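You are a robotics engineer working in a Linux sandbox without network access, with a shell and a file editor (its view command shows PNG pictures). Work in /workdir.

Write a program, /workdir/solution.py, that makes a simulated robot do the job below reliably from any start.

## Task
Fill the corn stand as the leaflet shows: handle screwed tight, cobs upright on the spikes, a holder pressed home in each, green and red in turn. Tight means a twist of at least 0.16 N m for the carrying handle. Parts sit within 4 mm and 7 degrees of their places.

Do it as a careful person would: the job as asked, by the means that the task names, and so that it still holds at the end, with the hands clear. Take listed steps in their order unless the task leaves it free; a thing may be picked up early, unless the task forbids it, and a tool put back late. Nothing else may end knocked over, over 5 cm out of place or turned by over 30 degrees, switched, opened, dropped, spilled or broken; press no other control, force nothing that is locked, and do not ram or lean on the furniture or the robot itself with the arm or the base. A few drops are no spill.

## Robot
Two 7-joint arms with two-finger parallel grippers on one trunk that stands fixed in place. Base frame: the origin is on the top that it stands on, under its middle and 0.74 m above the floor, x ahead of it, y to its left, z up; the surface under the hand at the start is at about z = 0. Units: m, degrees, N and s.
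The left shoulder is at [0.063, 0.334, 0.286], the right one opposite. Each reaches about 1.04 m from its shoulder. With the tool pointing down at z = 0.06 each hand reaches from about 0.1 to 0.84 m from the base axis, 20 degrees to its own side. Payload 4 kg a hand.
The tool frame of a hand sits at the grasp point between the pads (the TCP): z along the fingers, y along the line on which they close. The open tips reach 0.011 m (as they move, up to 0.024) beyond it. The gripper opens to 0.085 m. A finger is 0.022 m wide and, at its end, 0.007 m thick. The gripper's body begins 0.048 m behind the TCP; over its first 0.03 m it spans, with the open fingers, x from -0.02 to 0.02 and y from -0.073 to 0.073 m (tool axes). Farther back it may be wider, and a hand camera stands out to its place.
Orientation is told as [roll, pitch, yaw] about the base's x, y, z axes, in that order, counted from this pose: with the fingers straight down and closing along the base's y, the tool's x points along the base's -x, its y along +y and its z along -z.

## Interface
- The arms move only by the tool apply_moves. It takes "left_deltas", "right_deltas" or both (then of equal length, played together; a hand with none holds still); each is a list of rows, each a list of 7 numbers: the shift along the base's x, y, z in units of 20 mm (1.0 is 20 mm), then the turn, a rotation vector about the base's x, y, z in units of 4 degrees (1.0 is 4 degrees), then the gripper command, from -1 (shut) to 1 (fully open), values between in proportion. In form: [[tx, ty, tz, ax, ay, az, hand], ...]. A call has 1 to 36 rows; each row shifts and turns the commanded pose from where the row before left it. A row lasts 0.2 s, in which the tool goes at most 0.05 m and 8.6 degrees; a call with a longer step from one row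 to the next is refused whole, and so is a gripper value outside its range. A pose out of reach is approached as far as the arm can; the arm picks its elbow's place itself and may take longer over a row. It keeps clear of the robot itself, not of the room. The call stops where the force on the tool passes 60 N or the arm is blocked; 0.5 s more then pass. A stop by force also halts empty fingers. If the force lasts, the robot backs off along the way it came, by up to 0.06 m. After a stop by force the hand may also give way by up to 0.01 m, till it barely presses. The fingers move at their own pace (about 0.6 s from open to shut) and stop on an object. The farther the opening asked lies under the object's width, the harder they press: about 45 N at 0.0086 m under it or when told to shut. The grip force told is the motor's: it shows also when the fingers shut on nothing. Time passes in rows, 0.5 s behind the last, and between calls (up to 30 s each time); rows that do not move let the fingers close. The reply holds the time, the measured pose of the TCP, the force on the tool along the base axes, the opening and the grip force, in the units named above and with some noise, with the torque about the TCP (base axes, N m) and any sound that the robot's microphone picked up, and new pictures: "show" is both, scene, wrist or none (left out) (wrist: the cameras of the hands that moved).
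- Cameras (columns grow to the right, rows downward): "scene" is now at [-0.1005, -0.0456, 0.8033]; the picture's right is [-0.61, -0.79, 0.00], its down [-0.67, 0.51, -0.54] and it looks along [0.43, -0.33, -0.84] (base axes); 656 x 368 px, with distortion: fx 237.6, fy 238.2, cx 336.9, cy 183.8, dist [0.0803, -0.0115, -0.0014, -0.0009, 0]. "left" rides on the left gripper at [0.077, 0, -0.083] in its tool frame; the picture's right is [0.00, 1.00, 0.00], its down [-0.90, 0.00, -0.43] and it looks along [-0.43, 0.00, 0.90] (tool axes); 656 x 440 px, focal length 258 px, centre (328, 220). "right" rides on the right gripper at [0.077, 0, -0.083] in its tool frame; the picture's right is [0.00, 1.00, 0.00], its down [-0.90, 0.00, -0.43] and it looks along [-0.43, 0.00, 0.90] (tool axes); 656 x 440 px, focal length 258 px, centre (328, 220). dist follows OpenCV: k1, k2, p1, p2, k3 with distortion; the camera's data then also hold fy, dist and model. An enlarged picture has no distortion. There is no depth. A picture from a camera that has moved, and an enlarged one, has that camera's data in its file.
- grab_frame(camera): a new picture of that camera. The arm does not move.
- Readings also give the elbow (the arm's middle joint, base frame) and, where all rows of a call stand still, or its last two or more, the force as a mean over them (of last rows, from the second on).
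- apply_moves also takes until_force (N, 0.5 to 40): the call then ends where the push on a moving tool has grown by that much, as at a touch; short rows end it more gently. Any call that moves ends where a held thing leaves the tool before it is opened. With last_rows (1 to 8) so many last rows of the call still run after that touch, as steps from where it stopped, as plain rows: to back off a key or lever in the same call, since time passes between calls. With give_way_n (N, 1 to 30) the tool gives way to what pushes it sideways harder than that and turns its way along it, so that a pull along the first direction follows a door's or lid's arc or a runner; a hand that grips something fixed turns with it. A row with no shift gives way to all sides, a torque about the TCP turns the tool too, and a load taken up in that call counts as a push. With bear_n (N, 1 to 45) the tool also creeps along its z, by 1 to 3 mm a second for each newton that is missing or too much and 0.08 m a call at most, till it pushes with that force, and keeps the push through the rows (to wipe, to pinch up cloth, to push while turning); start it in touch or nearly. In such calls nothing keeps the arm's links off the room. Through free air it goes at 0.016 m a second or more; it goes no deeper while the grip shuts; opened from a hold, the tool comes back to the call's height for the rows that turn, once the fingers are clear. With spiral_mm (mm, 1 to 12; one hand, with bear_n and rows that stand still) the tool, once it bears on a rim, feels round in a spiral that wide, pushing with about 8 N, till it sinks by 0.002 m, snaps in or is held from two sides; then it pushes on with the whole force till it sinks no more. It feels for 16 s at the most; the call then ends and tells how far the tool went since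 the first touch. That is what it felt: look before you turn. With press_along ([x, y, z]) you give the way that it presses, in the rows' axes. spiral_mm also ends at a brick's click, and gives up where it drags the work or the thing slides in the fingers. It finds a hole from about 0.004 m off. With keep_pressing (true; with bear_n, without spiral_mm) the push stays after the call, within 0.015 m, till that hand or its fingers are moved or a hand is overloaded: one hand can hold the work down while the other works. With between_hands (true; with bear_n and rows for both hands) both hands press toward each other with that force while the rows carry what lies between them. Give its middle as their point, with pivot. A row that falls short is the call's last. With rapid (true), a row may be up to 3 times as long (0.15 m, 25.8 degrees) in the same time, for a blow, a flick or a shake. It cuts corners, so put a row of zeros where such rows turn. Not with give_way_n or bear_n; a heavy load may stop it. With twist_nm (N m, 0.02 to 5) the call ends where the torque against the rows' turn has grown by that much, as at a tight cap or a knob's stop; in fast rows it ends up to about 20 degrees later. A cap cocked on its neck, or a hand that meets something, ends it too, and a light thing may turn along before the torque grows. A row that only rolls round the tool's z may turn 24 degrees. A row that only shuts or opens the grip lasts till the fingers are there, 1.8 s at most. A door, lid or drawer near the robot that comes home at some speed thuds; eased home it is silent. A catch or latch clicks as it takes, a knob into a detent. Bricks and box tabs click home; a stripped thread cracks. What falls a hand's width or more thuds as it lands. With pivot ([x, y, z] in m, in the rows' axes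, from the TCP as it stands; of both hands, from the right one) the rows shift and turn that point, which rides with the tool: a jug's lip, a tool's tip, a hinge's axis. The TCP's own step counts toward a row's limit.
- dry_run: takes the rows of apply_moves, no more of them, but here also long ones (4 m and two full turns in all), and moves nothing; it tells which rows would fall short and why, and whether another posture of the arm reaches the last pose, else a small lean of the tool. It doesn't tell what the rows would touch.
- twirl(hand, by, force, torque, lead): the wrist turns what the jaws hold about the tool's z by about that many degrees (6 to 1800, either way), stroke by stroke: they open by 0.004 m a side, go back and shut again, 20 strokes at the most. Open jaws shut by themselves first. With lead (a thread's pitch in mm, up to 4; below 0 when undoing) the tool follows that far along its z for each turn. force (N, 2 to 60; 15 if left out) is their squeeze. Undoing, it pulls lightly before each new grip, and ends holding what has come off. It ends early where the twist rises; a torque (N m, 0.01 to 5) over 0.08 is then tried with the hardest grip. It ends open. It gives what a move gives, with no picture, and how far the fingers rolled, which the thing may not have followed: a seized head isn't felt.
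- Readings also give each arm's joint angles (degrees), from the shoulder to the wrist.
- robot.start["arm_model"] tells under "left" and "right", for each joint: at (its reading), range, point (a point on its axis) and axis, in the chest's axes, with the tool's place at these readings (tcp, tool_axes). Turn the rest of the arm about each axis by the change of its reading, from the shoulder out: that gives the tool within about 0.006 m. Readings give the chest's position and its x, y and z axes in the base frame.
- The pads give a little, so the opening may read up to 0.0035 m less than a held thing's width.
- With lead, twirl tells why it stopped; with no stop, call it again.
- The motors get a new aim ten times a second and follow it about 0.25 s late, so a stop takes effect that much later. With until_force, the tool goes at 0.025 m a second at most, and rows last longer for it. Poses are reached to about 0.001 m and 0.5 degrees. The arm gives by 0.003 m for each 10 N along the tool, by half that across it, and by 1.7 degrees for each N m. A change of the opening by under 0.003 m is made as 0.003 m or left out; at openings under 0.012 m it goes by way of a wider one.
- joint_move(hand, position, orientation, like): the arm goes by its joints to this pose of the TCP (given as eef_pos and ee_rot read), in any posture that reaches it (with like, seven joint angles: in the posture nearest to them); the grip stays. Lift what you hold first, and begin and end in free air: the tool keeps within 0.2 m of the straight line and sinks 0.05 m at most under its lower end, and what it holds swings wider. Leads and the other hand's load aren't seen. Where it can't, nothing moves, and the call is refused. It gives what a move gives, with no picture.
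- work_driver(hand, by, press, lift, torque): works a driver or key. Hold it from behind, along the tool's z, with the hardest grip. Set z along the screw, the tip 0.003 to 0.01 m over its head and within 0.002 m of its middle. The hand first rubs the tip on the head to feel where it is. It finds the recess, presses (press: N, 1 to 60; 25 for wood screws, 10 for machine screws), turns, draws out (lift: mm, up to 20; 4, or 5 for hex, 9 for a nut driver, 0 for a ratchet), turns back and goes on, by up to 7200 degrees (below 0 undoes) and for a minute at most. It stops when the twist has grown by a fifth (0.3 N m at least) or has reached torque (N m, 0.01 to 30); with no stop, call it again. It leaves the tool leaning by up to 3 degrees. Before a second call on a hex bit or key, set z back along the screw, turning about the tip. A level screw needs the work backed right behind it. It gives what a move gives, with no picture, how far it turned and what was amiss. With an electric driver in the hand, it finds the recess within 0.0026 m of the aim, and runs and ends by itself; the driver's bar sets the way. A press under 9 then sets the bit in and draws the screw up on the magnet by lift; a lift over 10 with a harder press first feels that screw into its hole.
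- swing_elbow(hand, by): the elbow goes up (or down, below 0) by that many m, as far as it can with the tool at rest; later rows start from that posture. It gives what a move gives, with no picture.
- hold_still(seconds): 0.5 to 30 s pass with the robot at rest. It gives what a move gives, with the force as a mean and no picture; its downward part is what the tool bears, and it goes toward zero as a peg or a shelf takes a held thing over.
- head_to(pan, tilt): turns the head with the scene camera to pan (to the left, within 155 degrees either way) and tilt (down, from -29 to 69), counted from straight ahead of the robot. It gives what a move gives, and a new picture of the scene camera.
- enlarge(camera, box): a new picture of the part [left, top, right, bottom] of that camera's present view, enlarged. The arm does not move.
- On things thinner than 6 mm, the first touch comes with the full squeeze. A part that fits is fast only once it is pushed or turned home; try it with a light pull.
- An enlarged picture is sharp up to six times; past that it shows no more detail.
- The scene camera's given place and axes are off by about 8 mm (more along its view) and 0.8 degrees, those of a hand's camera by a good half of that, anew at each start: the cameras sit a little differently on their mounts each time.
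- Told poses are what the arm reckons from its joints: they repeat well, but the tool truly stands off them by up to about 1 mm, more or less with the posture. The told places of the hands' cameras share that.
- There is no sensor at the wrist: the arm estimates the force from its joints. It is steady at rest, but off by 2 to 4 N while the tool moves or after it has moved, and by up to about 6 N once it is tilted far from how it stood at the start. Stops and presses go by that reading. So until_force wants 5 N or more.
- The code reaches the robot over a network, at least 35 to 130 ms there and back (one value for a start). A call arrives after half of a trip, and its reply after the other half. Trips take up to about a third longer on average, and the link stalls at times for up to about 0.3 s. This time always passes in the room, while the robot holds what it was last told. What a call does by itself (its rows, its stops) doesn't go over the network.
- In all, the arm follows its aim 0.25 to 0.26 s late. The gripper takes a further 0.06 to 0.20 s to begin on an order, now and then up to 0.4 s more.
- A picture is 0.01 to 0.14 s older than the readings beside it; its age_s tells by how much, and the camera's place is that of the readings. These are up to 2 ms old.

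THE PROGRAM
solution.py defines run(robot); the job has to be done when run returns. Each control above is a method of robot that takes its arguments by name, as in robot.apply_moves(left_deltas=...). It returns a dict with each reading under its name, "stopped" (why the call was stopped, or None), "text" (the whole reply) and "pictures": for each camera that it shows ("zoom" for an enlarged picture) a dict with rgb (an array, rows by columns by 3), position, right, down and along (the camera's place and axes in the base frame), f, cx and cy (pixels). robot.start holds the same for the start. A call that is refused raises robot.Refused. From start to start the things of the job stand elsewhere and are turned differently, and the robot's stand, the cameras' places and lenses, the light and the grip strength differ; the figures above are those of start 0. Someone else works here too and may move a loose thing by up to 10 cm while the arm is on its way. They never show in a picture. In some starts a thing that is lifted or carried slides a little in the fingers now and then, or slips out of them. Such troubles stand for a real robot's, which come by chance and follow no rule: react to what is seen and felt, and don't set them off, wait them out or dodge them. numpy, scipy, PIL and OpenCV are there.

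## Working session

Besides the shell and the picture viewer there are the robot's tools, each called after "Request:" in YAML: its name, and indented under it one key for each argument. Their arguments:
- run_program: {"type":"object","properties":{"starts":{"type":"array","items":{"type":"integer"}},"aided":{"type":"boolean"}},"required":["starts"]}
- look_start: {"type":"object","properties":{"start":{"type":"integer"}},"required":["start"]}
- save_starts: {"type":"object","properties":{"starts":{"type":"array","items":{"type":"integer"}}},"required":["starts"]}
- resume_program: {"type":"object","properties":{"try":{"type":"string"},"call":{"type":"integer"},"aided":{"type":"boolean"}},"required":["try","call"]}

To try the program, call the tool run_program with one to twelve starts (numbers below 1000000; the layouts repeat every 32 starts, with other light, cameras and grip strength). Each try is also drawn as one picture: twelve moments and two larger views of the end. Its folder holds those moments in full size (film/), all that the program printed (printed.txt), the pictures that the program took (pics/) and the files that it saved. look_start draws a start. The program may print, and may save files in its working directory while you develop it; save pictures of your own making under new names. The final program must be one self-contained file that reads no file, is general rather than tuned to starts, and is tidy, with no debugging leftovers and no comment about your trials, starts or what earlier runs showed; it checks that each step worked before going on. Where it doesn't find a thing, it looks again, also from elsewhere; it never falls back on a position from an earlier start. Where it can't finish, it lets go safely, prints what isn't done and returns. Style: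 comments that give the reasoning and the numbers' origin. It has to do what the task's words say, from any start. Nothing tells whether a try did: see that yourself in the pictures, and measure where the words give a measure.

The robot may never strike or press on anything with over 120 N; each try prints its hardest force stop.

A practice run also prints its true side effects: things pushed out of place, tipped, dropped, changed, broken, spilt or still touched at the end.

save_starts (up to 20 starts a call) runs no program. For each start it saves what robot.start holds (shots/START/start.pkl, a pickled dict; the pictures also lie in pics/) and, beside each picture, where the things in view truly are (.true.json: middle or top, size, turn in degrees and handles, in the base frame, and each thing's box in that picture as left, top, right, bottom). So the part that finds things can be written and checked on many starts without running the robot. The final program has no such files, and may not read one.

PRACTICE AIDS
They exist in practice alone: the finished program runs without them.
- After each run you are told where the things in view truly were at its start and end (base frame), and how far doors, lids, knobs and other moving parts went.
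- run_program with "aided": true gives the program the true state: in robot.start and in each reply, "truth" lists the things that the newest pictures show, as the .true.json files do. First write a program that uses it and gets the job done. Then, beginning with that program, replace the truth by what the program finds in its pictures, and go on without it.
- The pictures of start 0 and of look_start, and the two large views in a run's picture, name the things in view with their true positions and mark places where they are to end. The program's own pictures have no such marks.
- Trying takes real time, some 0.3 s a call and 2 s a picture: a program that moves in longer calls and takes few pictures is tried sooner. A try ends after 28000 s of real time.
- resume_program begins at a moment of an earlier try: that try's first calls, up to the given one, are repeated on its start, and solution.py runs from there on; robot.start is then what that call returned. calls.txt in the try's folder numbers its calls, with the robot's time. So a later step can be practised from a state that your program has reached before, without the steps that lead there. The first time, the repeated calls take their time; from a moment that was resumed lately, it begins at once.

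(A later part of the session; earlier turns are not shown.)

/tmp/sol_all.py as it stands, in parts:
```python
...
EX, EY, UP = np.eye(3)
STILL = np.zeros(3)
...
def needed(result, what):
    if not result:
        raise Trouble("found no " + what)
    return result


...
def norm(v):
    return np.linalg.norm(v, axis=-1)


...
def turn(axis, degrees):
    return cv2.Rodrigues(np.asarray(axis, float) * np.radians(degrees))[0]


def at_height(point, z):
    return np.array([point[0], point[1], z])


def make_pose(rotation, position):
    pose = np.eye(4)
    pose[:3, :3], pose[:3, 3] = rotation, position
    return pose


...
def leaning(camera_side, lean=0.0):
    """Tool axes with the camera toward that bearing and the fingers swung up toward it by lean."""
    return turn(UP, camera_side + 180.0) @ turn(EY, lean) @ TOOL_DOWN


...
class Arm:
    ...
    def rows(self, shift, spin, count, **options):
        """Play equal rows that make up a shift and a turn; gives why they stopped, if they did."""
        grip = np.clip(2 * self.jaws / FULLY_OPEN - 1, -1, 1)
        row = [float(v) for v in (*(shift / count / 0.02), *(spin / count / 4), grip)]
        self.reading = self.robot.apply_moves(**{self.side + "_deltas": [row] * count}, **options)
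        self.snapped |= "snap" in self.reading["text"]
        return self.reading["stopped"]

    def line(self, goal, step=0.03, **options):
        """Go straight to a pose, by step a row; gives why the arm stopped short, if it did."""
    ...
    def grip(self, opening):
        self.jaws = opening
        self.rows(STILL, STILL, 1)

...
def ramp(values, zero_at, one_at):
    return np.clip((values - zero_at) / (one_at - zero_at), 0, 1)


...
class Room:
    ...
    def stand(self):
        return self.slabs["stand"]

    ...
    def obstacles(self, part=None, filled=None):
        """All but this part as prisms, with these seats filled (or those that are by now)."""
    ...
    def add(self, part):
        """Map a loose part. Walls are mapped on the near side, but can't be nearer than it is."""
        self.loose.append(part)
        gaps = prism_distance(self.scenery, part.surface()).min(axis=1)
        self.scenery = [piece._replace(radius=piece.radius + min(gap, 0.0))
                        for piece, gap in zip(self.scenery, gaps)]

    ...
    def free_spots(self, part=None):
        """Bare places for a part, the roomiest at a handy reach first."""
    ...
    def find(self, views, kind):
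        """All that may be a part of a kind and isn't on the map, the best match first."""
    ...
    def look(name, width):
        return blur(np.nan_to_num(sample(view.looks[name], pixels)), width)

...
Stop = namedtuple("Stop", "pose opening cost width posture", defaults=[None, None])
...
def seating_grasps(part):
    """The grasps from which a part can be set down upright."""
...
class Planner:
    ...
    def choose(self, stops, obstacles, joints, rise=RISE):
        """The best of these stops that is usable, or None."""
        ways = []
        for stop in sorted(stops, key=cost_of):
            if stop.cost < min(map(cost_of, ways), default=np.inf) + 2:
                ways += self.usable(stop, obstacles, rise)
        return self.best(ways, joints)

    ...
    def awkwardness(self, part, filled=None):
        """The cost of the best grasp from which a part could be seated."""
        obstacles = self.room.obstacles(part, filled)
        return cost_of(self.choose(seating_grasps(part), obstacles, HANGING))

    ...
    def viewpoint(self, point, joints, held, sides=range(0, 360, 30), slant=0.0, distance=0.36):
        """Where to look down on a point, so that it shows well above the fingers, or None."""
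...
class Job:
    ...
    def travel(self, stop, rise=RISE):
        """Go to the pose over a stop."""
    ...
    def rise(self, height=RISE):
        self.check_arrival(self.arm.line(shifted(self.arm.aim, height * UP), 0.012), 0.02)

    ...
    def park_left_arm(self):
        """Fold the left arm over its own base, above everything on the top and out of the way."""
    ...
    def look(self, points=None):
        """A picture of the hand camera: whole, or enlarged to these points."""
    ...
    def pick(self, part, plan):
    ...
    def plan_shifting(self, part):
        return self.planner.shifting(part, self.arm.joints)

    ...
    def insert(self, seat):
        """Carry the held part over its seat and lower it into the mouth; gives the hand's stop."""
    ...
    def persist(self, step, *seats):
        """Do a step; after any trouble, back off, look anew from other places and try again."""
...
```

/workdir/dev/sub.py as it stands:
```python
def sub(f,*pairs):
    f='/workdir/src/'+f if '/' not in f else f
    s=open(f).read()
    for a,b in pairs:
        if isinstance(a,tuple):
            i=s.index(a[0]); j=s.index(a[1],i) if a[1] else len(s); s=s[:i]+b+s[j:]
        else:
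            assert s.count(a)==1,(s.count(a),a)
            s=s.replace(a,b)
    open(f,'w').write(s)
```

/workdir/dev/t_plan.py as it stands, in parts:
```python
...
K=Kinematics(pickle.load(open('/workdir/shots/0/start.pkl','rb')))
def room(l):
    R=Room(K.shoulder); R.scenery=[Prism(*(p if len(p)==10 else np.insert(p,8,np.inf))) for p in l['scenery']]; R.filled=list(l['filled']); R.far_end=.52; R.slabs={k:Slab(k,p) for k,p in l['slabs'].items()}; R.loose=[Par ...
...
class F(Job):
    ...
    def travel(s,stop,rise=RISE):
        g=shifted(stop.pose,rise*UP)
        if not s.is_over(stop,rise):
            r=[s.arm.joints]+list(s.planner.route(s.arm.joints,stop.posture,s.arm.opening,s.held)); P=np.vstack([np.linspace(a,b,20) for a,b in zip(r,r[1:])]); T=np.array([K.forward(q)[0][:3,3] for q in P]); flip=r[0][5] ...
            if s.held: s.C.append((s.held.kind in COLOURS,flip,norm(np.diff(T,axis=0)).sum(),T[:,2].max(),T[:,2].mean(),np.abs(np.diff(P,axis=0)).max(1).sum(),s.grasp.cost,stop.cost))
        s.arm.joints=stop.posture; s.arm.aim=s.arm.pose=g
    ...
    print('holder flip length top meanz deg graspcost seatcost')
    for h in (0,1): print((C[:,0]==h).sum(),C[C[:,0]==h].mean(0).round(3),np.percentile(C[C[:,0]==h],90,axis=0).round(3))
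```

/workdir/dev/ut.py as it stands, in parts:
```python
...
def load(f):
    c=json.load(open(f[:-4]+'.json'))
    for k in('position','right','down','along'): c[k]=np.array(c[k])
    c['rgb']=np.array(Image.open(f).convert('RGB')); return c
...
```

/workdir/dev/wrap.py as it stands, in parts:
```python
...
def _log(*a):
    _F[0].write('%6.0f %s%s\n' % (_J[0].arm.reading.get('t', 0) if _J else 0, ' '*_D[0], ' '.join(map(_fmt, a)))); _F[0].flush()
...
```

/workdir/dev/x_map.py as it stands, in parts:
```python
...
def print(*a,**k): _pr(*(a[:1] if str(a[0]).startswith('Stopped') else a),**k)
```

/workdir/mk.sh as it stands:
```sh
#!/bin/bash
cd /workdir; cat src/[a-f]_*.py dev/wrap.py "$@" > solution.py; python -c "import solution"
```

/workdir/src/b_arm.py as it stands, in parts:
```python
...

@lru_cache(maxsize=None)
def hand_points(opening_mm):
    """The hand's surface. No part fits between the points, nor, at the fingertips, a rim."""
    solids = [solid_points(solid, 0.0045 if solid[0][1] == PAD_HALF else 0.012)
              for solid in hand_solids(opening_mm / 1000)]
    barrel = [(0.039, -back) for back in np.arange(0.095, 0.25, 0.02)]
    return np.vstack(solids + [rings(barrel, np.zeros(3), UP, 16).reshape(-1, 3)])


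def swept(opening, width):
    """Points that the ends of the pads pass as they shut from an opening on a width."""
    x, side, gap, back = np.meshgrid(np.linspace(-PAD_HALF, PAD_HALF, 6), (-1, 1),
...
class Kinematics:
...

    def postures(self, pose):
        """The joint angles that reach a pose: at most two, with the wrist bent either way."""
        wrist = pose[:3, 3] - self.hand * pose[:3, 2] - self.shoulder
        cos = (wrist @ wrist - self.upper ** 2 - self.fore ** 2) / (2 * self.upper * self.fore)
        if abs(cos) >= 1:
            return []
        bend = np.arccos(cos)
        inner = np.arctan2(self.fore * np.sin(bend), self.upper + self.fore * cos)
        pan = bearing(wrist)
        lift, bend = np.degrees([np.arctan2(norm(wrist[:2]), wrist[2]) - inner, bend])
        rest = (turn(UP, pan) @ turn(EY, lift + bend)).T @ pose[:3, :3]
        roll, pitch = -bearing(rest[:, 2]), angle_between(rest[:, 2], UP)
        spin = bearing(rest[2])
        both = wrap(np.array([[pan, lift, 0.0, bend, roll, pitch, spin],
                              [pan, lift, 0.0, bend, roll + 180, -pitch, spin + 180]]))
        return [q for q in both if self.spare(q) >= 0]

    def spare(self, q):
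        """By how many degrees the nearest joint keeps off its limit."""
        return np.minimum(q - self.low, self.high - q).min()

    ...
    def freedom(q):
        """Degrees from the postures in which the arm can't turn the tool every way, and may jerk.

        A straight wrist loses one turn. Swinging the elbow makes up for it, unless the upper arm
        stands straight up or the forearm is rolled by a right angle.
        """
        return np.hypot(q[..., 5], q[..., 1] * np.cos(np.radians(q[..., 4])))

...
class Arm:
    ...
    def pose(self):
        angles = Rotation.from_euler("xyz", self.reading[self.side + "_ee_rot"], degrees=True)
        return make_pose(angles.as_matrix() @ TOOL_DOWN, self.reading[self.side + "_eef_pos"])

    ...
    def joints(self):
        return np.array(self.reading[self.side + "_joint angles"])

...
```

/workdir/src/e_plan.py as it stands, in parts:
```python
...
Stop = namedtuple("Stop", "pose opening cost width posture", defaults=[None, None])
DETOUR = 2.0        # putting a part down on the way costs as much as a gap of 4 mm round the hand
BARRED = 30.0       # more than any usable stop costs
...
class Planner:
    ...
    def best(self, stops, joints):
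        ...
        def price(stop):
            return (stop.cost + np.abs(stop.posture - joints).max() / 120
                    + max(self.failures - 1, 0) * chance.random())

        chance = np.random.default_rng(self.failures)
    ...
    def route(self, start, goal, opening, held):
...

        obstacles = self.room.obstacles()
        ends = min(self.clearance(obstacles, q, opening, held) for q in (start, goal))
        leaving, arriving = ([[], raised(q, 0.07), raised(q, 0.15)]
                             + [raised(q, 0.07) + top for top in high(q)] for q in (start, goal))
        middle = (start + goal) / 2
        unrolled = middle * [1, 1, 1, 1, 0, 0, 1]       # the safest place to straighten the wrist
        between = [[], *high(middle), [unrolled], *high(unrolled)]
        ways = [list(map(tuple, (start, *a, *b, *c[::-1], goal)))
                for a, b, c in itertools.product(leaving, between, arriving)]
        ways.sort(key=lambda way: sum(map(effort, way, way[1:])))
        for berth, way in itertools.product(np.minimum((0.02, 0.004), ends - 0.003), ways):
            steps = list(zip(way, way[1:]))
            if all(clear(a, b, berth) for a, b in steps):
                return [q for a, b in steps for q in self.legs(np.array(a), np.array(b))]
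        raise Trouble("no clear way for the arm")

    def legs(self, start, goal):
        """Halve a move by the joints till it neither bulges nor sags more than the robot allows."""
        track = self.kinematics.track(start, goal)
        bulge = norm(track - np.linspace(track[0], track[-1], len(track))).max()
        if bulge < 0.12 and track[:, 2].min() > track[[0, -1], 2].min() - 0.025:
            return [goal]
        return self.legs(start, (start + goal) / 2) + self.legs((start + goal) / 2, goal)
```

```bash
cd /workdir; cat src/c_camera.py
```

```text
# ---------------------------------------------------------------------------------------------
# Pictures
# ---------------------------------------------------------------------------------------------
CELL = 0.003        # the top within the arm's reach, as a grid of points
GROUND = np.moveaxis(np.mgrid[-0.1:0.9:CELL, -1.3:0.45:CELL, 0:1], 0, -1)[:, :, 0]


def ramp(values, zero_at, one_at):
    return np.clip((values - zero_at) / (one_at - zero_at), 0, 1)


def sample(image, pixels):
    """The image between its pixels, not-a-number outside it; pixels is (rows, columns, 2)."""
    return cv2.remap(image, pixels.astype(np.float32), None, cv2.INTER_LINEAR,
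                     borderValue=(np.nan,) * 3)


def paint(canvas, outlines, value=1):
    """Fill the hull of each two outlines in a row: the silhouette of the body they bound."""
    for pair in zip(outlines, outlines[1:]):
        corners = np.clip(np.vstack(pair), -1e4, 1e4).round().astype(np.int32)
        cv2.fillConvexPoly(canvas, cv2.convexHull(corners), value)
    return canvas


class Camera:
    """What is learnt about the hand camera at each start."""

    def __init__(self):
        self.mount = np.eye(4)      # from its told pose to its true one
        self.gains = np.ones(3)     # these undo its colour cast

    def balance(self, views):
        """Set the gains by the bare top, which fills most of the views round the arm's base."""
        patch = GROUND[20:230:3, 130:330:3]     # x from 0 to 0.6, y from -0.9 to -0.3
        logs = np.log([sample(view.raw, view.project(patch)) for view in views])
        cast = np.nanmedian((logs - logs[..., 1:2]).reshape(-1, 3), axis=0)
        self.gains = np.exp([0.19, 0.0, -0.29] - cast)      # its wood, beside white paper
        for view in views:
            view.forget()


class View:
    """A picture of the hand camera, with the tool's pose and opening at that time."""

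    def __init__(self, camera, picture, tool, opening):
        self.camera, self.tool, self.opening = camera, tool, opening
        # The offset keeps the grain of black areas out of the colour ratios.
        self.raw = cv2.GaussianBlur(np.float32(picture["rgb"]), (0, 0), 0.6) + 8
        self.size = self.raw.shape[:2]
        self.focal = picture["f"]
        self.centre = np.array([picture["cx"], picture["cy"]]) - 0.5    # in array indices
        axes = np.transpose([picture["right"], picture["down"], picture["along"]])
        self.told = make_pose(Rotation.from_matrix(axes).as_matrix(), picture["position"])

    @property
    def pose(self):
        return self.told @ self.camera.mount

    @property
    def eye(self):
        return self.pose[:3, 3]

    def project(self, points):
        local = (points - self.eye) @ self.pose[:3, :3]
        return self.centre + self.focal * local[..., :2] / np.maximum(local[..., 2:], 0.005)

    def rays(self, pixels):
        flat = (np.asarray(pixels) - self.centre) / self.focal
        return unit(flat @ self.pose[:3, :2].T + self.pose[:3, 2])

    def on_level(self, pixels, z):
        rays = self.rays(pixels)
        return self.eye + rays * ((z - self.eye[2]) / np.minimum(rays[..., 2:], -1e-3))

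    def scale(self, point):
        """Pixels to the metre at a point."""
        return self.focal / np.maximum((point - self.eye) @ self.pose[:3, 2], 0.02)

    def mask(self, surfaces, grow):
        """The pixels within so many pixels of the silhouettes of these surfaces."""
        canvas = np.ones(self.size, np.uint8)
        for surface in surfaces:
            paint(canvas, self.project(surface), 0)
        return cv2.distanceTransform(canvas, cv2.DIST_L2, 3) <= grow

    @cached_property
    def colour(self):
        """The picture without its colour cast, not-a-number where the hand is in the way."""
        solids = [transform(self.tool, solid_points(solid, 1.0)).reshape(2, -1, 3)
                  for solid in hand_solids(self.opening)[:13]]
        # Till its mount is known, the camera may see the fingers 5 degrees off.
        slack = 0.09 if np.array_equal(self.camera.mount, np.eye(4)) else 0.004
        colour = self.raw * np.float32(self.camera.gains)
        colour[self.mask(solids, slack * self.focal)] = np.nan
        return colour

    @cached_property
    def looks(self):
        """How much each pixel looks like each thing, 0 to 1.

        Hue and saturation are: table 33 and 0.4, block and knob 36 and 0.65, kernels 45 and
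        0.7, core 45 and 0.35, paper and walls under 0.25. Glare changes the hue little.
        """
        red, green, blue = np.moveaxis(self.colour, 2, 0)
        saturation = 1 - blue / red
        hue = 60 * (green - blue) / np.maximum(red - blue, 1)
        hue = np.where(self.raw[..., 0] > 245, np.minimum(hue, 50), hue)    # red burns out first
        timber = ramp(hue, 22, 28) * ramp(hue, 43, 39) * ramp(saturation, 0.22, 0.32)
        light = green / np.median(np.append(green[timber > 0.5], 120))
        chroma = light * (red - blue) / green
        corn = ramp(hue, 38, 43) * ramp(hue, 62, 54) * ramp(saturation, 0.12, 0.3)
        # Steel is paler than wood and lighter than the plate; from afar, it is 6 pixels wide.
        thin = [cv2.morphologyEx(np.nan_to_num(np.log(image)), cv2.MORPH_TOPHAT, np.ones((11, 11)))
                for image in (blue / red, blue / 255)]
        looks = {
            "shaft": ramp(3 * thin[0] + thin[1], 0.2, 1.0) * ramp(saturation, 0.55, 0.35),
            "knob": timber * ramp(saturation, 0.4, 0.55),
            "red": ramp((red - green - np.abs(green - blue)) / (red + green), 0.05, 0.33),
            "green": ramp((green - np.maximum(red, blue)) / (red + green), -0.03, 0.22),
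            "cob": corn * ramp(chroma, 0.15, 0.35),
            "timber": timber,
            "pale": ramp(saturation, 0.75, 0.15),
            "dark": -np.log(light),
            "stand": ramp(np.log(light), 0.2, -1.2) * ramp(saturation, 0.75, 0.35),
            "tray": ramp(saturation, 0.08, -0.1) * ramp(light, 0.4, 0.6),
            "leaflet": ramp(saturation, 0.45, 0.1) * ramp(light, 0.4, 1.4),
        }
        # For edges of whatever colours; where clutter could pass for them, they have to be clean.
        looks["any"] = looks["clean"] = np.log(self.colour) / 0.25
        return {kind: np.float32(image) for kind, image in looks.items()}

    def forget(self):
        """Drop what was worked out with the camera's earlier data."""
        for name in ("colour", "looks"):
            vars(self).pop(name, None)


def outline(view, surface, count=72):
    """Evenly spaced points on a surface's silhouette, and its outward normals in the picture."""
    pixels = view.project(surface)
    origin, zoom = pixels.min(axis=(0, 1)), 400 / np.ptp(pixels, axis=(0, 1)).max()
    canvas = paint(np.zeros((401, 401), np.uint8), (pixels - origin) * zoom)
    contour = cv2.findContours(canvas, cv2.RETR_EXTERNAL, cv2.CHAIN_APPROX_NONE)[0][0][:, 0]
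    picks = np.linspace(0, len(contour), count, endpoint=False).astype(int)
    along = (np.roll(contour, -5, axis=0) - np.roll(contour, 5, axis=0))[picks]
    edge = contour[picks] / zoom + origin
    nearest = norm(edge[:, None] - pixels.reshape(-1, 2)).argmin(axis=1)
    ranges = norm(surface.reshape(-1, 3)[nearest] - view.eye)
    return view.eye + ranges[:, None] * view.rays(edge), unit(along[:, ::-1] * [-1.0, 1.0])


def edges(view, thing):
    """The edges to look for, as (look, surface, the step in that look that is usual there)."""
    def circle(radius, centre, axis):
        return rings([(radius, 0.0)] * 2, centre, axis, 72)

    if thing.kind == "stand":
        inside = circle(RIM_INSIDE, thing.middle + FORMS["stand"].height * UP, UP)
        return [("dark", thing.surface(), 0.8), ("dark", inside, 0.8)]
    if thing.kind == "cob" and thing.axis @ unit(view.eye - thing.top) > 0.45:
        return [("cob", thing.surface(), 0.8),
                ("pale", circle(CORE_RADIUS, thing.top, thing.axis), 0.25),
                ("dark", circle(0.0022, thing.top - 0.004 * thing.axis, thing.axis), 0.4)]
    if thing.kind == "handle" and norm(view.eye - thing.top) < 0.13:
        # In the fingers, the knob would outweigh the foot, whose side mirrors the plate under it.
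        return [("any", thing.surface()[1:3], 0.8), ("any", thing.surface()[4:], 0.8)]
    if thing.kind == "handle" and not thing.upright:
        # Collar, shaft and knob count alike: the long shaft alone tells neither height nor slope.
        return [("clean", piece, 0.8) for piece in np.split(thing.surface(), [2, 4])]
    # Steel mirrors what is round it, the block is wood on wood, and the tray pales in bright light.
    looks = {"handle": ["clean"], "block": ["any"], "tray": ["tray", "any"]}
    return [(look, thing.surface(), 0.8) for look in looks.get(thing.kind, [thing.kind])]


def contrast(view, thing, motions, reach):
    """How well the edges match after each small motion (shift, spin about the middle).

    The picture is compared at reach inside and outside the edges. Hidden edges do not count,
    as long as a third shows. One strong edge can't make up for a missing one.
    """
    total = np.zeros(len(motions))
    if np.isnan(sample(view.raw, view.project(thing.middle)[None, None])).all():
        return total
    marks = edges(view, thing)
    for look, surface, usual in marks:
        points, normals = outline(view, surface)
        flow = motions[:, None, :3] + np.cross(motions[:, None, 3:], points - thing.middle)
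        pixels = view.project(points + flow)
        across = normals * max(reach * view.scale(thing.middle), 1.5)
        image = view.looks[look]
        step = sample(image, pixels - across) - sample(image, pixels + across)
        if step.ndim == 3:
            step = np.tanh(norm(step))
        if look == "clean":
            # Grain and clutter change along an outline as much as across it; a real edge doesn't.
            along = across[:, ::-1] * [-1.0, 1.0]
            drift = sample(image, pixels + across - along) - sample(image, pixels + across + along)
            step -= np.tanh(norm(drift)) / 2
        shown = np.maximum(np.isfinite(step).sum(axis=1), len(points) / 3)
        total += np.tanh(np.nansum(step, axis=1) / shown / usual) / len(marks)
    return total


def fit(views, thing, span, shifts=(EX, EY), spins=(), finest=0.0001, pivot=None):
    """Slide and turn a thing by up to span till its edges match the views best, coarse to fine."""
    lever = thing.middle - (thing.middle if pivot is None else pivot)
    size = norm(thing.surface() - thing.middle + lever).max()
    basis = [(*shift, 0, 0, 0) for shift in shifts]
    basis += [(*np.cross(spin, lever) / size, *spin / size) for spin in spins]
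    steps = 3 if len(basis) < 5 else 2
    grid = np.array(list(itertools.product(range(-steps, steps + 1), repeat=len(basis))))
    step = span / steps
    while True:
        motions = step * grid @ basis
        scores = np.mean([contrast(view, thing, motions, max(step, 0.0005)) for view in views], 0)
        # Of motions that match equally well, take the smallest.
        best = np.argmax(scores - 0.0005 * norm(grid))
        motion = turn_about(thing.middle, cv2.Rodrigues(motions[best, 3:])[0], motions[best, :3])
        thing = replace(thing.moved(motion), match=scores[best])
        step /= 2
        if step < finest:
            return thing


def best_fit(views, guesses, span, propped=False):
    """Fit all guesses roughly and the best few of them finely.

    They keep their heights and slopes, unless they may be propped up and match clearly better so.
    """
    def refined(thing, span, finest):
        spins = () if getattr(thing, "upright", thing.kind == "stand") else (UP,)
        return fit(views, thing, span, spins=spins, finest=finest)

    rough = ranked(refined(guess, span, span / 7) for guess in guesses)[:3]
    level = ranked(refined(thing, span / 3, 0.0001) for thing in rough)[0]
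    if not propped:
        return level
    free = ranked(fit(views, part, 0.8 * span, (EX, EY, UP), square_to(part.axis), 0.0002)
                  for part in (*rough[1:], *level.either_way()))[0]
    return free if free.match > max(level.match, 0.5) + 0.05 else level


def ranked(things):
    return sorted(things, key=lambda thing: -thing.match)


def mosaic(views, look, points):
    """The median of a look over the views that show each point of a grid."""
    layers = np.sort([sample(view.looks[look], view.project(points)) for view in views], axis=0)
    shown = np.isfinite(layers).sum(axis=0, keepdims=True)
    middle = np.take_along_axis(layers, np.concatenate([(shown - 1) // 2, shown // 2]), axis=0)
    return np.nan_to_num(middle.mean(axis=0))
```

```bash
cd /workdir; cat dev/pm.py; cat dev/lib.py dev/rl.py; ls runs/039_start3026 runs/040_start3026 runs/040_start3026/pics; python dev/pm.py 2 3026:596,598 3030:508,510
```

```text
import cv2,glob,numpy as np,sys
T=[]; W=1312//int(sys.argv[1]); H=W*440//656
for a in sys.argv[2:]:
    r,ns=a.split(':')
    for n in ns.split(','):
        f=glob.glob(f'/workdir/runs/*{r}/pics/{int(n):03d}_*.png')[-1]; im=cv2.imread(f); k=min(W/im.shape[1],H/im.shape[0]); im=cv2.resize(im,None,fx=k,fy=k,interpolation=cv2.INTER_AREA)[:H,:W]
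        c=np.zeros((H,W,3),np.uint8); c[:im.shape[0],:im.shape[1]]=im; cv2.putText(c,r[-4:]+':'+n,(5,16),0,.5,(0,255,255),1); T.append(c)
w=int(sys.argv[1]); T+=[T[0]*0]*(-len(T)%w)
cv2.imwrite('/tmp/pm.png',np.vstack([np.hstack(T[i:i+w]) for i in range(0,len(T),w)]))
import sys,glob,pickle,json,time; sys.path.insert(0,'/workdir/dev')
from ut import load,mont
import numpy as np
np.set_printoptions(precision=4,suppress=True,linewidth=170)
_src=''.join(open(f).read() for f in sorted(glob.glob('/workdir/src/*.py')))
open('/tmp/sol_all.py','w').write(_src); sys.path.insert(0,'/tmp')
from sol_all import *
_a=np.radians(25.46)
CAM=make_pose(np.array([[0,1,0],[-np.cos(_a),0,-np.sin(_a)],[-np.sin(_a),0,np.cos(_a)]]).T,[0.0772,0.0004,-0.0832])
import os; AUG=[float(os.environ.get('AUG',0))]
def view(f,opening=0.085,cam=None):
    c=load(f)
    if AUG[0]:
        ref=np.median(cv2.imread(f.rsplit('/',1)[0]+'/000_right.png')[:250,:,1]); c['rgb']=np.uint8(np.clip(c['rgb']*(AUG[0]/ref),0,255))
    v=View(cam or Camera(),c,np.eye(4),opening); v.tool=v.told@np.linalg.inv(CAM); v.rgb=c['rgb']; return v
SV=[0,1,3,4,5,8,11,12,13,17,19,30]
def survey(s,run='012'):
    cam=Camera()
    V=[view(f,cam=cam) for f in sorted(glob.glob(f'/workdir/runs/{run}_start{s}/pics/*_right.png'))[1:7]]
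    G=np.dstack([*np.meshgrid(np.arange(-.05,.6,.01),np.arange(-.9,-.3,.01),indexing='ij')]); G=np.dstack([G,0*G[...,0]])
    L=np.log([sample(v.colour,v.project(G)) for v in V]).reshape(-1,3); w=np.nanmedian(L-L[:,1:2],0)
    cam.gains=np.exp([.19,0,-.29]-w)
    for v in V: v.forget()
    return V
def truth(s,run='012'):
    d=[]
    for T in pickle.load(open(f'/workdir/runs/{run}_start{s}/truth.pkl','rb')):
        for t in T or []:
            if not any(u['name']==t['name'] and norm(np.array(u.get('centre',u.get('top')))-t.get('centre',t.get('top')))<.005 for u in d): d.append(t)
    return d
from lib import *
NM={'handle':'carrying handle','cob':'corn cob','green':'green corn holder','red':'red corn holder','stand':'corn stand'}
def err(p,T):
    c=(p.top+p.nose)/2 if isinstance(p,Part) else p.middle
    return min((c-t['centre'] for t in T or [] if t['name']==NM[p.kind]),key=norm,default=np.full(3,np.nan))
def draw(v,things,z=1,col=(0,255,255),im=None):
    if im is None: im=cv2.resize(v.rgb,None,fx=z,fy=z,interpolation=cv2.INTER_CUBIC)
    for t in things:
        if (t.middle-v.eye)@v.pose[:3,2]<.03: continue
        for e in edges(v,t):
            p=(v.project(outline(v,e[1])[0])+.5)*z-.5
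            for q in p: cv2.circle(im,tuple(np.clip(q*8,-9999,99999).round().astype(int).tolist()),10,col,-1,cv2.LINE_AA,3)
    return im
MOUNT={}
def recal(run):
    Z=list(rviews(run,['calibrate_camera'])); st=next(rviews(run,['inspect_stand'])).room.stand
    MOUNT[run],st,res=calibrate(Z,st); print(run,'recal',MOUNT[run][:3,3]*1000,st.middle,res*1000)
def rviews(run,tags=None):
    d=glob.glob(f'/workdir/runs/{run}')[0]
    L=pickle.load(open(d+'/log.pkl','rb'))
    fs=[f for f in sorted(glob.glob(d+'/pics/*.png'),key=lambda f:int(f.split('/')[-1].split('_')[0])) if '/000_' not in f]
    for l,f in zip(L,fs[-len(L):]):
        if tags and l['tag'] not in tags: continue
        cam=Camera(); cam.mount,cam.gains=MOUNT.get(run,L[-1]['mount']),L[-1]['gains']
        v=view(f,l['opening'],cam); v.tool=l['tool']; v.tag=l['tag']; v.truth=l['truth']; v.log=l; v.file=f; v.run=d.split('/')[-1]
        R=Room(np.array([.06,-.33,.286])); R.scenery=[Prism(*(p if len(p)==10 else np.insert(p,8,np.inf))) for p in l['scenery']]; R.filled=l['filled']; R.far_end=.52; R.slabs={k:Slab(k,p) for k,p in l['slabs'].items()}; R.loose=[Part(**p) for p in l['loose']]
        v.room=R; v.part=l['held'] and Part(**l['held']).moved(v.tool)
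        yield v
def runs(pat): return [d.split('/')[-1] for d in sorted(glob.glob('/workdir/runs/'+pat))]
def central(v,things): return min(things,key=lambda p:norm(v.project(p.middle)-[328,220]))
runs/039_start3026:
calls.txt
film
film.png
pics
printed.txt
solution.py

runs/040_start3026:
calls.txt
film
film.png
printed.txt
solution.pyls: cannot access 'runs/040_start3026/pics': No such file or directory
```

View /tmp/pm.png

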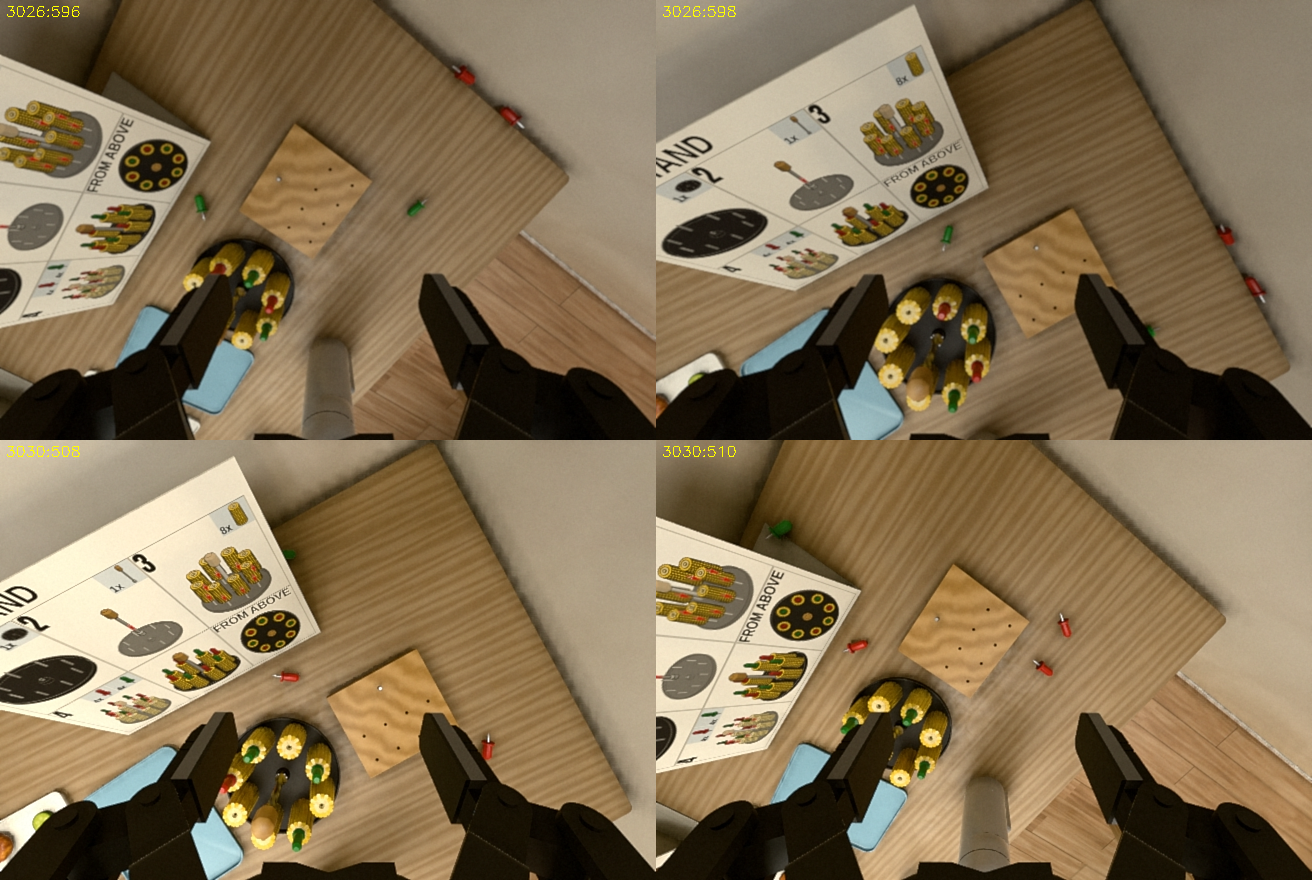

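```bash
cd /workdir; cat dev/x_wedge.py | head -60; python - <<'E'
import json
t=json.load(open('shots/0/pics/000_right.true.json'))
print(type(t)); 
L=t if isinstance(t,list) else t.get('things',t)
for x in L:
    if 'holder' in x['name'] or 'block' in x['name'] or 'leaf' in x['name']: print(x)
E
cat /tmp/bash_jobs.1000/09c94ddcf4a2/stdout | tail -4
```

```text
import os
_rng=np.random.default_rng(int(os.getcwd().split('start')[-1]) if 'start' in os.getcwd() else 0)
_G={}; _sg=shifting_grasp
def shifting_grasp(part,*v):
    s=_sg(part,*v)
    if s: _G[s.pose.tobytes()]=(v,s.cost)
    return s
def _desc(s):
    v,c=_G.get(s.pose.tobytes(),((0,0),-1)); v=np.array(list(v)+[0,0,0,.012][len(v)-2:])
    return 'sk%.0f le%.0f ro%.0f al%.1f ed%.0f in%.0f'%tuple(v*[1,1,1,1,1000,1000])+' c%.1f/%.1f'%(c,s.cost)
def _wedged(J,part):
    R=J.room; O=R.obstacles(part); rng=_rng
    def pen(p):
        sh=np.array(p.shape); lv=np.linspace(0,sh[-1,1],30); P=np.vstack([rings(zip(np.interp(lv,sh[:,1],sh[:,0]),lv),p.foot,p.axis,16).reshape(-1,3),p.nose]); return prism_distance(O,P[P[:,2]>p.lowest+.003]).min()<.0015
    while True:
        pt=R.stand.middle+np.array([rng.normal(0,.1),rng.normal(-.1,.25),0]); floor=max([s.prisms()[0][-1] for s in R.slabs.values() if s.covers(pt)],default=0)
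        d=rng.uniform(0,360); p=resting(part.kind,pt,floor,d)
        if floor>.02 or pen(p): continue
        for i in range(100):
            q=p.moved(make_pose(np.eye(3),.001*heading(d+90)))
            if pen(q): break
            p=q
        for m in range(int(rng.uniform(0,60))):
            qs=[q for q in [p.moved(turn_about(e,turn(UP,s),0*UP)) for e,s in ((p.nose,1),(p.top,-1))] if not pen(q)]
            if qs: p=qs[0]
        if p.middle[0]<.05 or p.middle[1]>-.05 or p.middle[0]>.55: continue
        i=R.loose.index(part); R.loose[i]=p
        J.planner.knacks=[]; g=cost_of(J.planner.shifting(p,HANGING,thorough=False))>6 and J.planner.shifting(p,HANGING)
        R.loose[i]=part
        if g:
            def plan(cur):
                m=turn_about(p.belly,turn(UP,bearing(cur.axis)-bearing(p.axis)),cur.belly-p.belly)
                return J.planner.choose([g._replace(pose=m@g.pose,cost=0)],R.obstacles(cur),J.arm.joints)
            if plan(part): return p,g,plan
def _step(J,kind):
    R=J.room; part=min([p for p in R.loose if p.kind==kind],key=lambda p:p.upright*99+min(J.planner.awkwardness(p),50))
    if part.upright:
        spot=R.free_spots()[0]; out=bearing(spot-J.kinematics.shoulder)
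        pt=part.foot+(.045 if kind=='cob' else .1335)*UP
        J.pick(part,lambda p:J.planner.choose([Stop(pinch(leaning(s,45),pt,WIDTH[kind],.012),WIDTH[kind]+.016,0) for s in range(0,360,15)],R.obstacles(p),J.arm.joints))
        st=[]
        for s in range(0,360,15):
            l=resting(kind,spot,0.,s); rot=leaning(s,-45); st.append(Stop(make_pose(rot,l.belly+.002*UP-rot@J.held.belly),WIDTH[kind]+.016,0))
        s=needed(J.planner.choose(st,R.obstacles(),J.arm.joints),'tip'); l=J.held.moved(s.pose); J.put_down(s); part=resting(kind,l.belly,0.,bearing(l.axis)); R.loose.append(part)
    def lay(part):
        J.pick(part,J.plan_shifting); print('   took',_desc(J.grasp),'op %.1f'%(J.arm.opening*1000))
        stop=needed(J.planner.lay_down(J.origin,J.grasp,J.arm.joints),'spot'); J.put_down(stop)
        laid=J.origin.moved(stop.pose@np.linalg.inv(J.grasp.pose)); R.loose.append(resting(kind,laid.belly,0.,bearing(laid.axis))); return R.loose[-1]
    if J.planner.awkwardness(part)>3: part=lay(part)
    p,g,plan=_wedged(J,part); print('t%.0f'%J.arm.reading['t'],kind,(p.middle*1000).round(),_desc(g),end=' ')
    J.pick(part,plan); print('op %.1f'%(J.arm.opening*1000),end=''); J.put_down(g); R.add(p); lay(p)
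def _work(J):
    J.park_left_arm()
    for kind in ['red','green','cob','red','green','cob','handle','red','cob','green','handle','red','handle']:
        J.persist(lambda:_step(J,kind))
Job.work=_work
<class 'dict'>
{'name': 'green corn holder', 'centre': [0.078, -0.517, 0.01], 'size': [0.022, 0.022, 0.051], 'yaw': -102.0, 'tilt': 97, 'foot_top_z': [-0.005, 0.026], 'box': [409, 149, 439, 171]}
{'name': 'green corn holder', 'centre': [0.171, -0.395, 0.01], 'size': [0.022, 0.022, 0.051], 'yaw': -7.0, 'tilt': 97, 'foot_top_z': [-0.004, 0.025], 'box': [477, 201, 492, 226]}
{'name': 'green corn holder', 'centre': [0.479, -0.603, 0.01], 'size': [0.022, 0.022, 0.051], 'yaw': -100.0, 'tilt': 97, 'foot_top_z': [-0.005, 0.026], 'box': [347, 330, 366, 343]}
{'name': 'green corn holder', 'centre': [0.089, -0.445, 0.01], 'size': [0.022, 0.022, 0.051], 'yaw': -148.0, 'tilt': 97, 'foot_top_z': [-0.005, 0.026], 'box': [450, 160, 483, 174]}
{'name': 'red corn holder', 'centre': [0.164, -0.63, 0.01], 'size': [0.022, 0.022, 0.051], 'yaw': -171.0, 'tilt': 97, 'foot_top_z': [-0.005, 0.026], 'box': [341, 197, 363, 219]}
{'name': 'red corn holder', 'centre': [0.14, -0.724, 0.01], 'size': [0.022, 0.022, 0.051], 'yaw': 161.0, 'tilt': 97, 'foot_top_z': [-0.005, 0.026], 'box': [283, 187, 312, 203]}
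 329 !look_again Trouble('the green part is not where it was seen')
 329 !free_holders Trouble('the green part is not where it was seen')
 417 PIC 143 look_again
 417 look_again cob([ 401.7 -304.1 4. ] [0. 0. 1.] m0.83) -> cob([ 401.8 -304.4 4. ] [0. 0. 1.] m0.87)
```

```bash
cd /workdir; cp -r src dev/src_bak_d; cat > dev/x_drop.py <<'E'
import os
_rng=np.random.default_rng(int(os.getcwd().split('start')[-1]))
def _greens(J):
    return np.array([t['centre'] for t in J.robot.head_to(pan=-45.,tilt=58.)['truth'] if 'green corn' in t['name']]).reshape(-1,3)
def _step(J,h,tilt):
    R=J.room; part=min([p for p in R.loose if p.kind=='green'],key=lambda p:min(J.planner.awkwardness(p),50))
    J.pick(part,lambda p:J.planner.choose(seating_grasps(p),R.obstacles(p),J.arm.joints) or J.plan_shifting(p))
    spot=R.free_spots()[0]; st=[]
    for s in range(0,360,15):
        rot=leaning(s,tilt); st.append(Stop(make_pose(rot,at_height(spot,h)-rot@J.held.belly),.02,0))
    s=needed(J.planner.choose(st,R.obstacles(),J.arm.joints,.03),'tip'); J.travel(s,.03); J.arm.line(s.pose,.01)
    J.held=None; J.arm.grip(.03); J.arm.rows(STILL,STILL,10); J.rise()
    J.travel(needed(J.planner.viewpoint(spot,J.arm.joints,None,distance=.45),'v'),0.); v=J.look()
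    f=needed(R.find([v],'green'),'green')[0]; R.add(f)
    _log('DROP',h,tilt,norm((f.belly-spot)[:2]))
def _work(J):
    J.park_left_arm()
    for i in range(9):
        for h in (.035,.06,.1,.18)[:4 if i>2 else 3]: J.persist(lambda:_step(J,h,(-30,10,-10)[i%3]))
Job.work=_work
E
./mk.sh dev/x_drop.py
```

```text
Traceback (most recent call last):
  File "<string>", line 1, in <module>
    import solution
  File "/workdir/solution.py", line 2108, in <module>
    _rng=np.random.default_rng(int(os.getcwd().split('start')[-1]))
                               ~~~^^^^^^^^^^^^^^^^^^^^^^^^^^^^^^^^
ValueError: invalid literal for int() with base 10: '/workdir'
```

Request:
run_program:
  starts: [1,4]
  aided: true

```text
start 1: the program ran to its end; ended at 1244 s after 648 calls; force stops 0; side effects: none; picture: runs/041_start1/film.png
truly, at the start (base frame, m): corn stand middle [0.31, -0.57, 0.02], turned -90.0 degrees; corn cob middle [0.278, -0.255, 0.038], turned -92.0 degrees; corn cob middle [0.276, -0.323, 0.038], turned -52.0 degrees; corn cob middle [0.274, -0.391, 0.038], turned -12.0 degrees; corn cob middle [0.36, -0.258, 0.038], turned 28.0 degrees; corn cob middle [0.356, -0.394, 0.038], turned 68.0 degrees; corn cob middle [0.442, -0.26, 0.038], turned 108.0 degrees; corn cob middle [0.44, -0.328, 0.038], turned 148.0 degrees; corn cob middle [0.438, -0.396, 0.038], turned -172.0 degrees; carrying handle middle [0.37, -0.81, 0.101], turned 90.0 degrees; green corn holder middle [0.473, -0.525, 0.01], turned 3.0 degrees; green corn holder middle [0.118, -0.941, 0.01], turned -118.0 degrees; green corn holder middle [0.141, -0.812, 0.01], turned -114.0 degrees; green corn holder middle [0.453, -0.775, 0.01], turned -45.0 degrees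; red corn holder middle [0.255, -0.832, 0.033], turned -144.0 degrees; red corn holder middle [0.31, -0.939, 0.01], turned 57.0 degrees
truly, at the end (base frame, m): corn stand middle [0.31, -0.57, 0.02], turned -90.0 degrees; corn cob middle [0.278, -0.255, 0.038], turned -92.0 degrees; corn cob middle [0.276, -0.323, 0.038], turned -52.0 degrees; corn cob middle [0.274, -0.391, 0.038], turned -12.0 degrees; corn cob middle [0.36, -0.258, 0.038], turned 28.0 degrees; corn cob middle [0.356, -0.394, 0.038], turned 68.0 degrees; corn cob middle [0.442, -0.26, 0.038], turned 108.0 degrees; corn cob middle [0.44, -0.328, 0.038], turned 148.0 degrees; corn cob middle [0.438, -0.396, 0.038], turned -172.0 degrees; carrying handle middle [0.37, -0.81, 0.101], turned 90.0 degrees; green corn holder middle [0.223, -0.935, 0.01], turned 100.0 degrees; green corn holder middle [0.504, -0.381, 0.01], turned 6.0 degrees; green corn holder middle [0.397, -0.477, 0.01], turned 88.0 degrees; green corn holder middle [0.146, -0.766, 0.01], turned 90.0 degrees; red corn holder middle [0.255, -0.832, 0.033], turned -144.0 degrees; red corn holder middle [0.31, -0.939, 0.01], turned 57.0 degrees
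Trouble: found no green
Done: the handle is tight, and all cobs and holders show in their places.
t 1244 cpu 75 pics 125

start 4: the program ran to its end; ended at 1168 s after 590 calls; force stops 0; side effects: none; picture: runs/041_start4/film.png
truly, at the start (base frame, m): corn stand middle [0.308, -0.366, 0.02], turned -90.0 degrees; corn cob middle [0.277, -0.06, 0.038], turned -88.0 degrees; corn cob middle [0.28, -0.128, 0.038], turned -48.0 degrees; corn cob middle [0.283, -0.196, 0.038], turned -8.0 degrees; corn cob middle [0.359, -0.057, 0.038], turned 32.0 degrees; corn cob middle [0.365, -0.192, 0.038], turned 72.0 degrees; corn cob middle [0.441, -0.053, 0.038], turned 112.0 degrees; corn cob middle [0.444, -0.121, 0.038], turned 152.0 degrees; corn cob middle [0.447, -0.189, 0.038], turned -168.0 degrees; carrying handle middle [0.37, -0.61, 0.101], turned 90.0 degrees; green corn holder middle [0.467, -0.532, 0.01], turned -89.0 degrees; green corn holder middle [0.475, -0.393, 0.01], turned 179.0 degrees; green corn holder middle [0.376, -0.773, 0.01], turned -126.0 degrees; red corn holder middle [0.305, -0.542, 0.033], turned 90.0 degrees; red corn holder middle [0.239, -0.811, 0.01], turned -110.0 degrees; red corn holder middle [0.09, -0.717, 0.01], turned 148.0 degrees
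truly, at the end (base frame, m): corn stand middle [0.308, -0.366, 0.02], turned -90.0 degrees; corn cob middle [0.277, -0.06, 0.038], turned -88.0 degrees; corn cob middle [0.28, -0.128, 0.038], turned -48.0 degrees; corn cob middle [0.283, -0.196, 0.038], turned -8.0 degrees; corn cob middle [0.359, -0.057, 0.038], turned 32.0 degrees; corn cob middle [0.365, -0.192, 0.038], turned 72.0 degrees; corn cob middle [0.441, -0.053, 0.038], turned 112.0 degrees; corn cob middle [0.444, -0.121, 0.038], turned 152.0 degrees; corn cob middle [0.447, -0.189, 0.038], turned -168.0 degrees; carrying handle middle [0.37, -0.61, 0.101], turned 90.0 degrees; green corn holder middle [0.53, -0.614, 0.01], turned -135.0 degrees; green corn holder middle [0.36, -0.793, 0.01], turned 86.0 degrees; green corn holder middle [0.155, -0.646, 0.01], turned -132.0 degrees; green corn holder middle [0.403, -0.936, 0.009], turned 115.0 degrees; red corn holder middle [0.305, -0.543, 0.033], turned 90.0 degrees; red corn holder middle [0.194, -0.882, 0.01], turned -105.0 degrees
Trouble: the green part is not where it was seen
Done: the handle is tight, and all cobs and holders show in their places.
t 1168 cpu 56 pics 99
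```

```bash
cd /workdir; tail -4 /tmp/bash_jobs.1000/09c94ddcf4a2/stdout; cat runs/041_*/log.txt | grep DROP | python -c "
import sys,numpy as np
D=np.array([[float(x) for x in l.split()[2:]] for l in sys.stdin])
for h in np.unique(D[:,0]): print(h,np.sort((D[D[:,0]==h,2]*100).round().astype(int)))
"
```

```text
32 layouts; shifts 112 flips 526 cpu 56.0 []
holder flip length top meanz deg graspcost seatcost
291 [ 0.     0.041  0.406  0.237  0.201 75.776  1.289  0.417] [  0.      0.      0.62    0.338   0.253 109.265   3.101   1.855]
365 [  1.      0.605   0.709   0.257   0.188 143.609   0.994   0.442] [  1.      1.      1.127   0.415   0.29  229.758   2.077   0.51 ]
0.035 [ 0  1  1  1  1  2  2  2  3  3  3  3  4  5  5  5  6 15]
0.06 [ 0  0  0  2  2  2  4  5  5  7  8  8  8  8  9  9 10 10]
0.1 [ 1  1  2  3  4  4  7  7  8  8  8  9 10 10 10 11 14 16]
0.18 [ 1  3  5  5  7 10 10 11 13 15 16 30]
```

```bash
cd /workdir; cat > /tmp/e1.py <<'E'
import sys; sys.path.insert(0,'dev')
from sub import sub
sub('b_arm.py',
(('''    def postures(self, pose):''','''        roll, pitch = -bearing'''),
'''    def reaching(self, point, link):
        """The first four joint angles that put the end of a link from the elbow at a point.

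        The link is told in the forearm's axes. A point out of reach gives a straight arm.
        """
        way, length = point - self.shoulder, norm(link[::2])
        out = np.sqrt(max(norm(way[:2]) ** 2 - link[1] ** 2, 0.0))
        cos = (out ** 2 + way[2] ** 2 - self.upper ** 2 - length ** 2) / (2 * self.upper * length)
        bend = np.arccos(np.clip(cos, -1.0, 1.0))
        inner = np.arctan2(length * np.sin(bend), self.upper + length * np.cos(bend))
        return np.degrees([np.arctan2(way[1], way[0]) - np.arctan2(link[1], out),
                           np.arctan2(out, way[2]) - inner, 0.0, bend - np.arctan2(*link[::2])])

    def placing(self, point, q):
        """The posture that has the TCP at a point, and the wrist's joints as they are in q."""
        link = self.fore * UP + self.hand * turn(UP, -q[4]) @ turn(EY, q[5]) @ UP
        return np.append(self.reaching(point, link), q[4:])

    def glide(self, start, goal):
        """Postures between two others, so close that the TCP keeps within 1 cm of a line."""
        first, *_, last = self.track(start, goal)
        count = int(max(np.abs(goal - start).max() / 30, norm(last - first) / 0.1)) + 2
        return list(map(self.placing, np.linspace(first, last, count),
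                        np.linspace(start, goal, count)))[1:-1]

    def postures(self, pose):
        """The joint angles that reach a pose: at most two, with the wrist bent either way."""
        pan, lift, _, bend = self.reaching(pose[:3, 3] - self.hand * pose[:3, 2], self.fore * UP)
        rest = (turn(UP, pan) @ turn(EY, lift + bend)).T @ pose[:3, :3]
'''))
sub('e_plan.py',
('''            return (stop.cost + np.abs(stop.posture - joints).max() / 120
                    + max(self.failures - 1, 0) * chance.random())
''','''            bends_over = stop.posture[5] * joints[5] < 0
            return (stop.cost + np.abs(stop.posture - joints).max() / 120 + FLIP * bends_over
                    + max(self.failures - 1, 0) * chance.random())
'''),
('''DETOUR = 2.0 ''','''import os; FLIP = float(os.environ.get("FLIP", 0.7))
DETOUR = 2.0 '''),
(('''        @lru_cache(maxsize=None)
        def effort(a, b):''','''        @lru_cache(maxsize=None)
        def clear'''),
'''        @lru_cache(maxsize=None)
        def effort(a, b):
            seconds = 0.5 + np.abs(np.subtract(b, a)).max() / 20
            if held:
                # A part that slips rolls about as far as it has fallen, so it is carried low.
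                track = self.kinematics.track(a, b)
                seconds += 20 * norm(np.diff(track, axis=0)).sum()
                seconds *= track[:, 2].mean() / 0.15
            return seconds + 20 * ramp(self.kinematics.freedom(np.linspace(a, b, 90)).min(), 7, 2)

'''),
('''        ways = [list(map(tuple, (start, *a, *b, *c[::-1], goal)))
                for a, b, c in itertools.product(leaving, between, arriving)]
''','''        vias = [a + b + c[::-1] for a, b, c in itertools.product(leaving, between, arriving)]
        vias += self.straight_ways(start, goal) if held else []
        ways = [list(map(tuple, (start, *via, goal))) for via in vias]
'''),
('''    def legs(self, start, goal):''','''    def straight_ways(self, start, goal):
        """Ways on which the TCP goes straight to a place, where the wrist turns, and on from it."""
        glide, (first, *_, last) = self.kinematics.glide, self.kinematics.track(start, goal)
        ways = [glide(start, goal)]
        for share, rise, early in itertools.product((0, 0.3, 0.6), (0, 0.05, 0.1), (True, False)):
            place = at_height(first + share * (last - first), first[2] + rise)
            before, after = (self.kinematics.placing(place, q) for q in (start, goal))
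            way = glide(start, after) if early else [*glide(start, before), before,
                                                     *glide(before, after)]
            ways.append([*way, after, *glide(after, goal)])
        return [way for way in ways if all(self.kinematics.spare(q) >= 0 for q in way)]

    def legs(self, start, goal):'''))
sub('/workdir/dev/t_plan.py',("s.grasp.cost,stop.cost))","s.grasp.cost,stop.cost,len(r)-1,K.freedom(P).min(),(norm((T-s.room.stand.middle)[:,:2])<.1).sum()/20))"),("graspcost seatcost","graspcost seatcost legs freedom overstand"),("np.percentile(C[C[:,0]==h],90,axis=0).round(3))","'\\n   ',np.percentile(C[C[:,0]==h],90,axis=0).round(3),'\\n   ',np.sort(C[C[:,0]==h,9])[:8].round(1))"))
E
python /tmp/e1.py; python -c "
import pickle;print(pickle.load(open('shots/0/start.pkl','rb'))['arm_model']['right']['range'])"; time FLIP=0 python dev/t_plan.py 0 1 2 4 5 6;  FLIP=0.8 python dev/t_plan.py 0 1 2 4 5 6
```

```text
[[-175.0, 175.0], [-126.0, 126.0], [-175.0, 175.0], [2.0, 145.0], [-175.0, 175.0], [-117.0, 117.0], [-175.0, 175.0]]
6 layouts; shifts 25 flips 102 cpu 57.0 []
holder flip length top meanz deg graspcost seatcost legs freedom overstand
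55 [ 0.     0.091  0.42   0.225  0.197 80.738  1.283  0.371  2.127 48.233  0.925] 
    [  0.      0.      0.638   0.308   0.252 127.515   2.888   1.476   4.6    62.674   2.4  ] 
    [ 7.8 11.6 12.  14.  14.3 15.8 40.6 41.2]
72 [  1.      0.597   0.588   0.202   0.151 131.683   0.785   0.42    3.667  31.739   0.369] 
    [  1.      1.      1.061   0.284   0.209 226.332   1.149   0.489   8.     58.892   1.445] 
    [0.7 2.  2.7 4.3 4.7 4.8 4.9 5.8]
6 layouts; shifts 25 flips 70 cpu 59.0 []
holder flip length top meanz deg graspcost seatcost legs freedom overstand
55 [ 0.     0.2    0.472  0.238  0.203 98.274  1.299  0.392  2.473 41.485  1.045] 
    [  0.      1.      0.895   0.308   0.254 227.919   2.914   1.679   5.     61.111   2.43 ] 
    [0.6 0.7 3.3 7.2 7.6 7.8 7.9 7.9]
72 [  1.      0.431   0.532   0.2     0.155 128.954   0.883   0.458   3.542  37.272   0.625] 
    [  1.      1.      0.998   0.283   0.218 226.546   1.439   0.5     8.     68.928   2.25 ] 
    [3.4 3.8 4.3 4.8 5.3 5.6 6.3 6.5]
real	3m5.575s
user	5m39.676s
sys	0m0.203s
```

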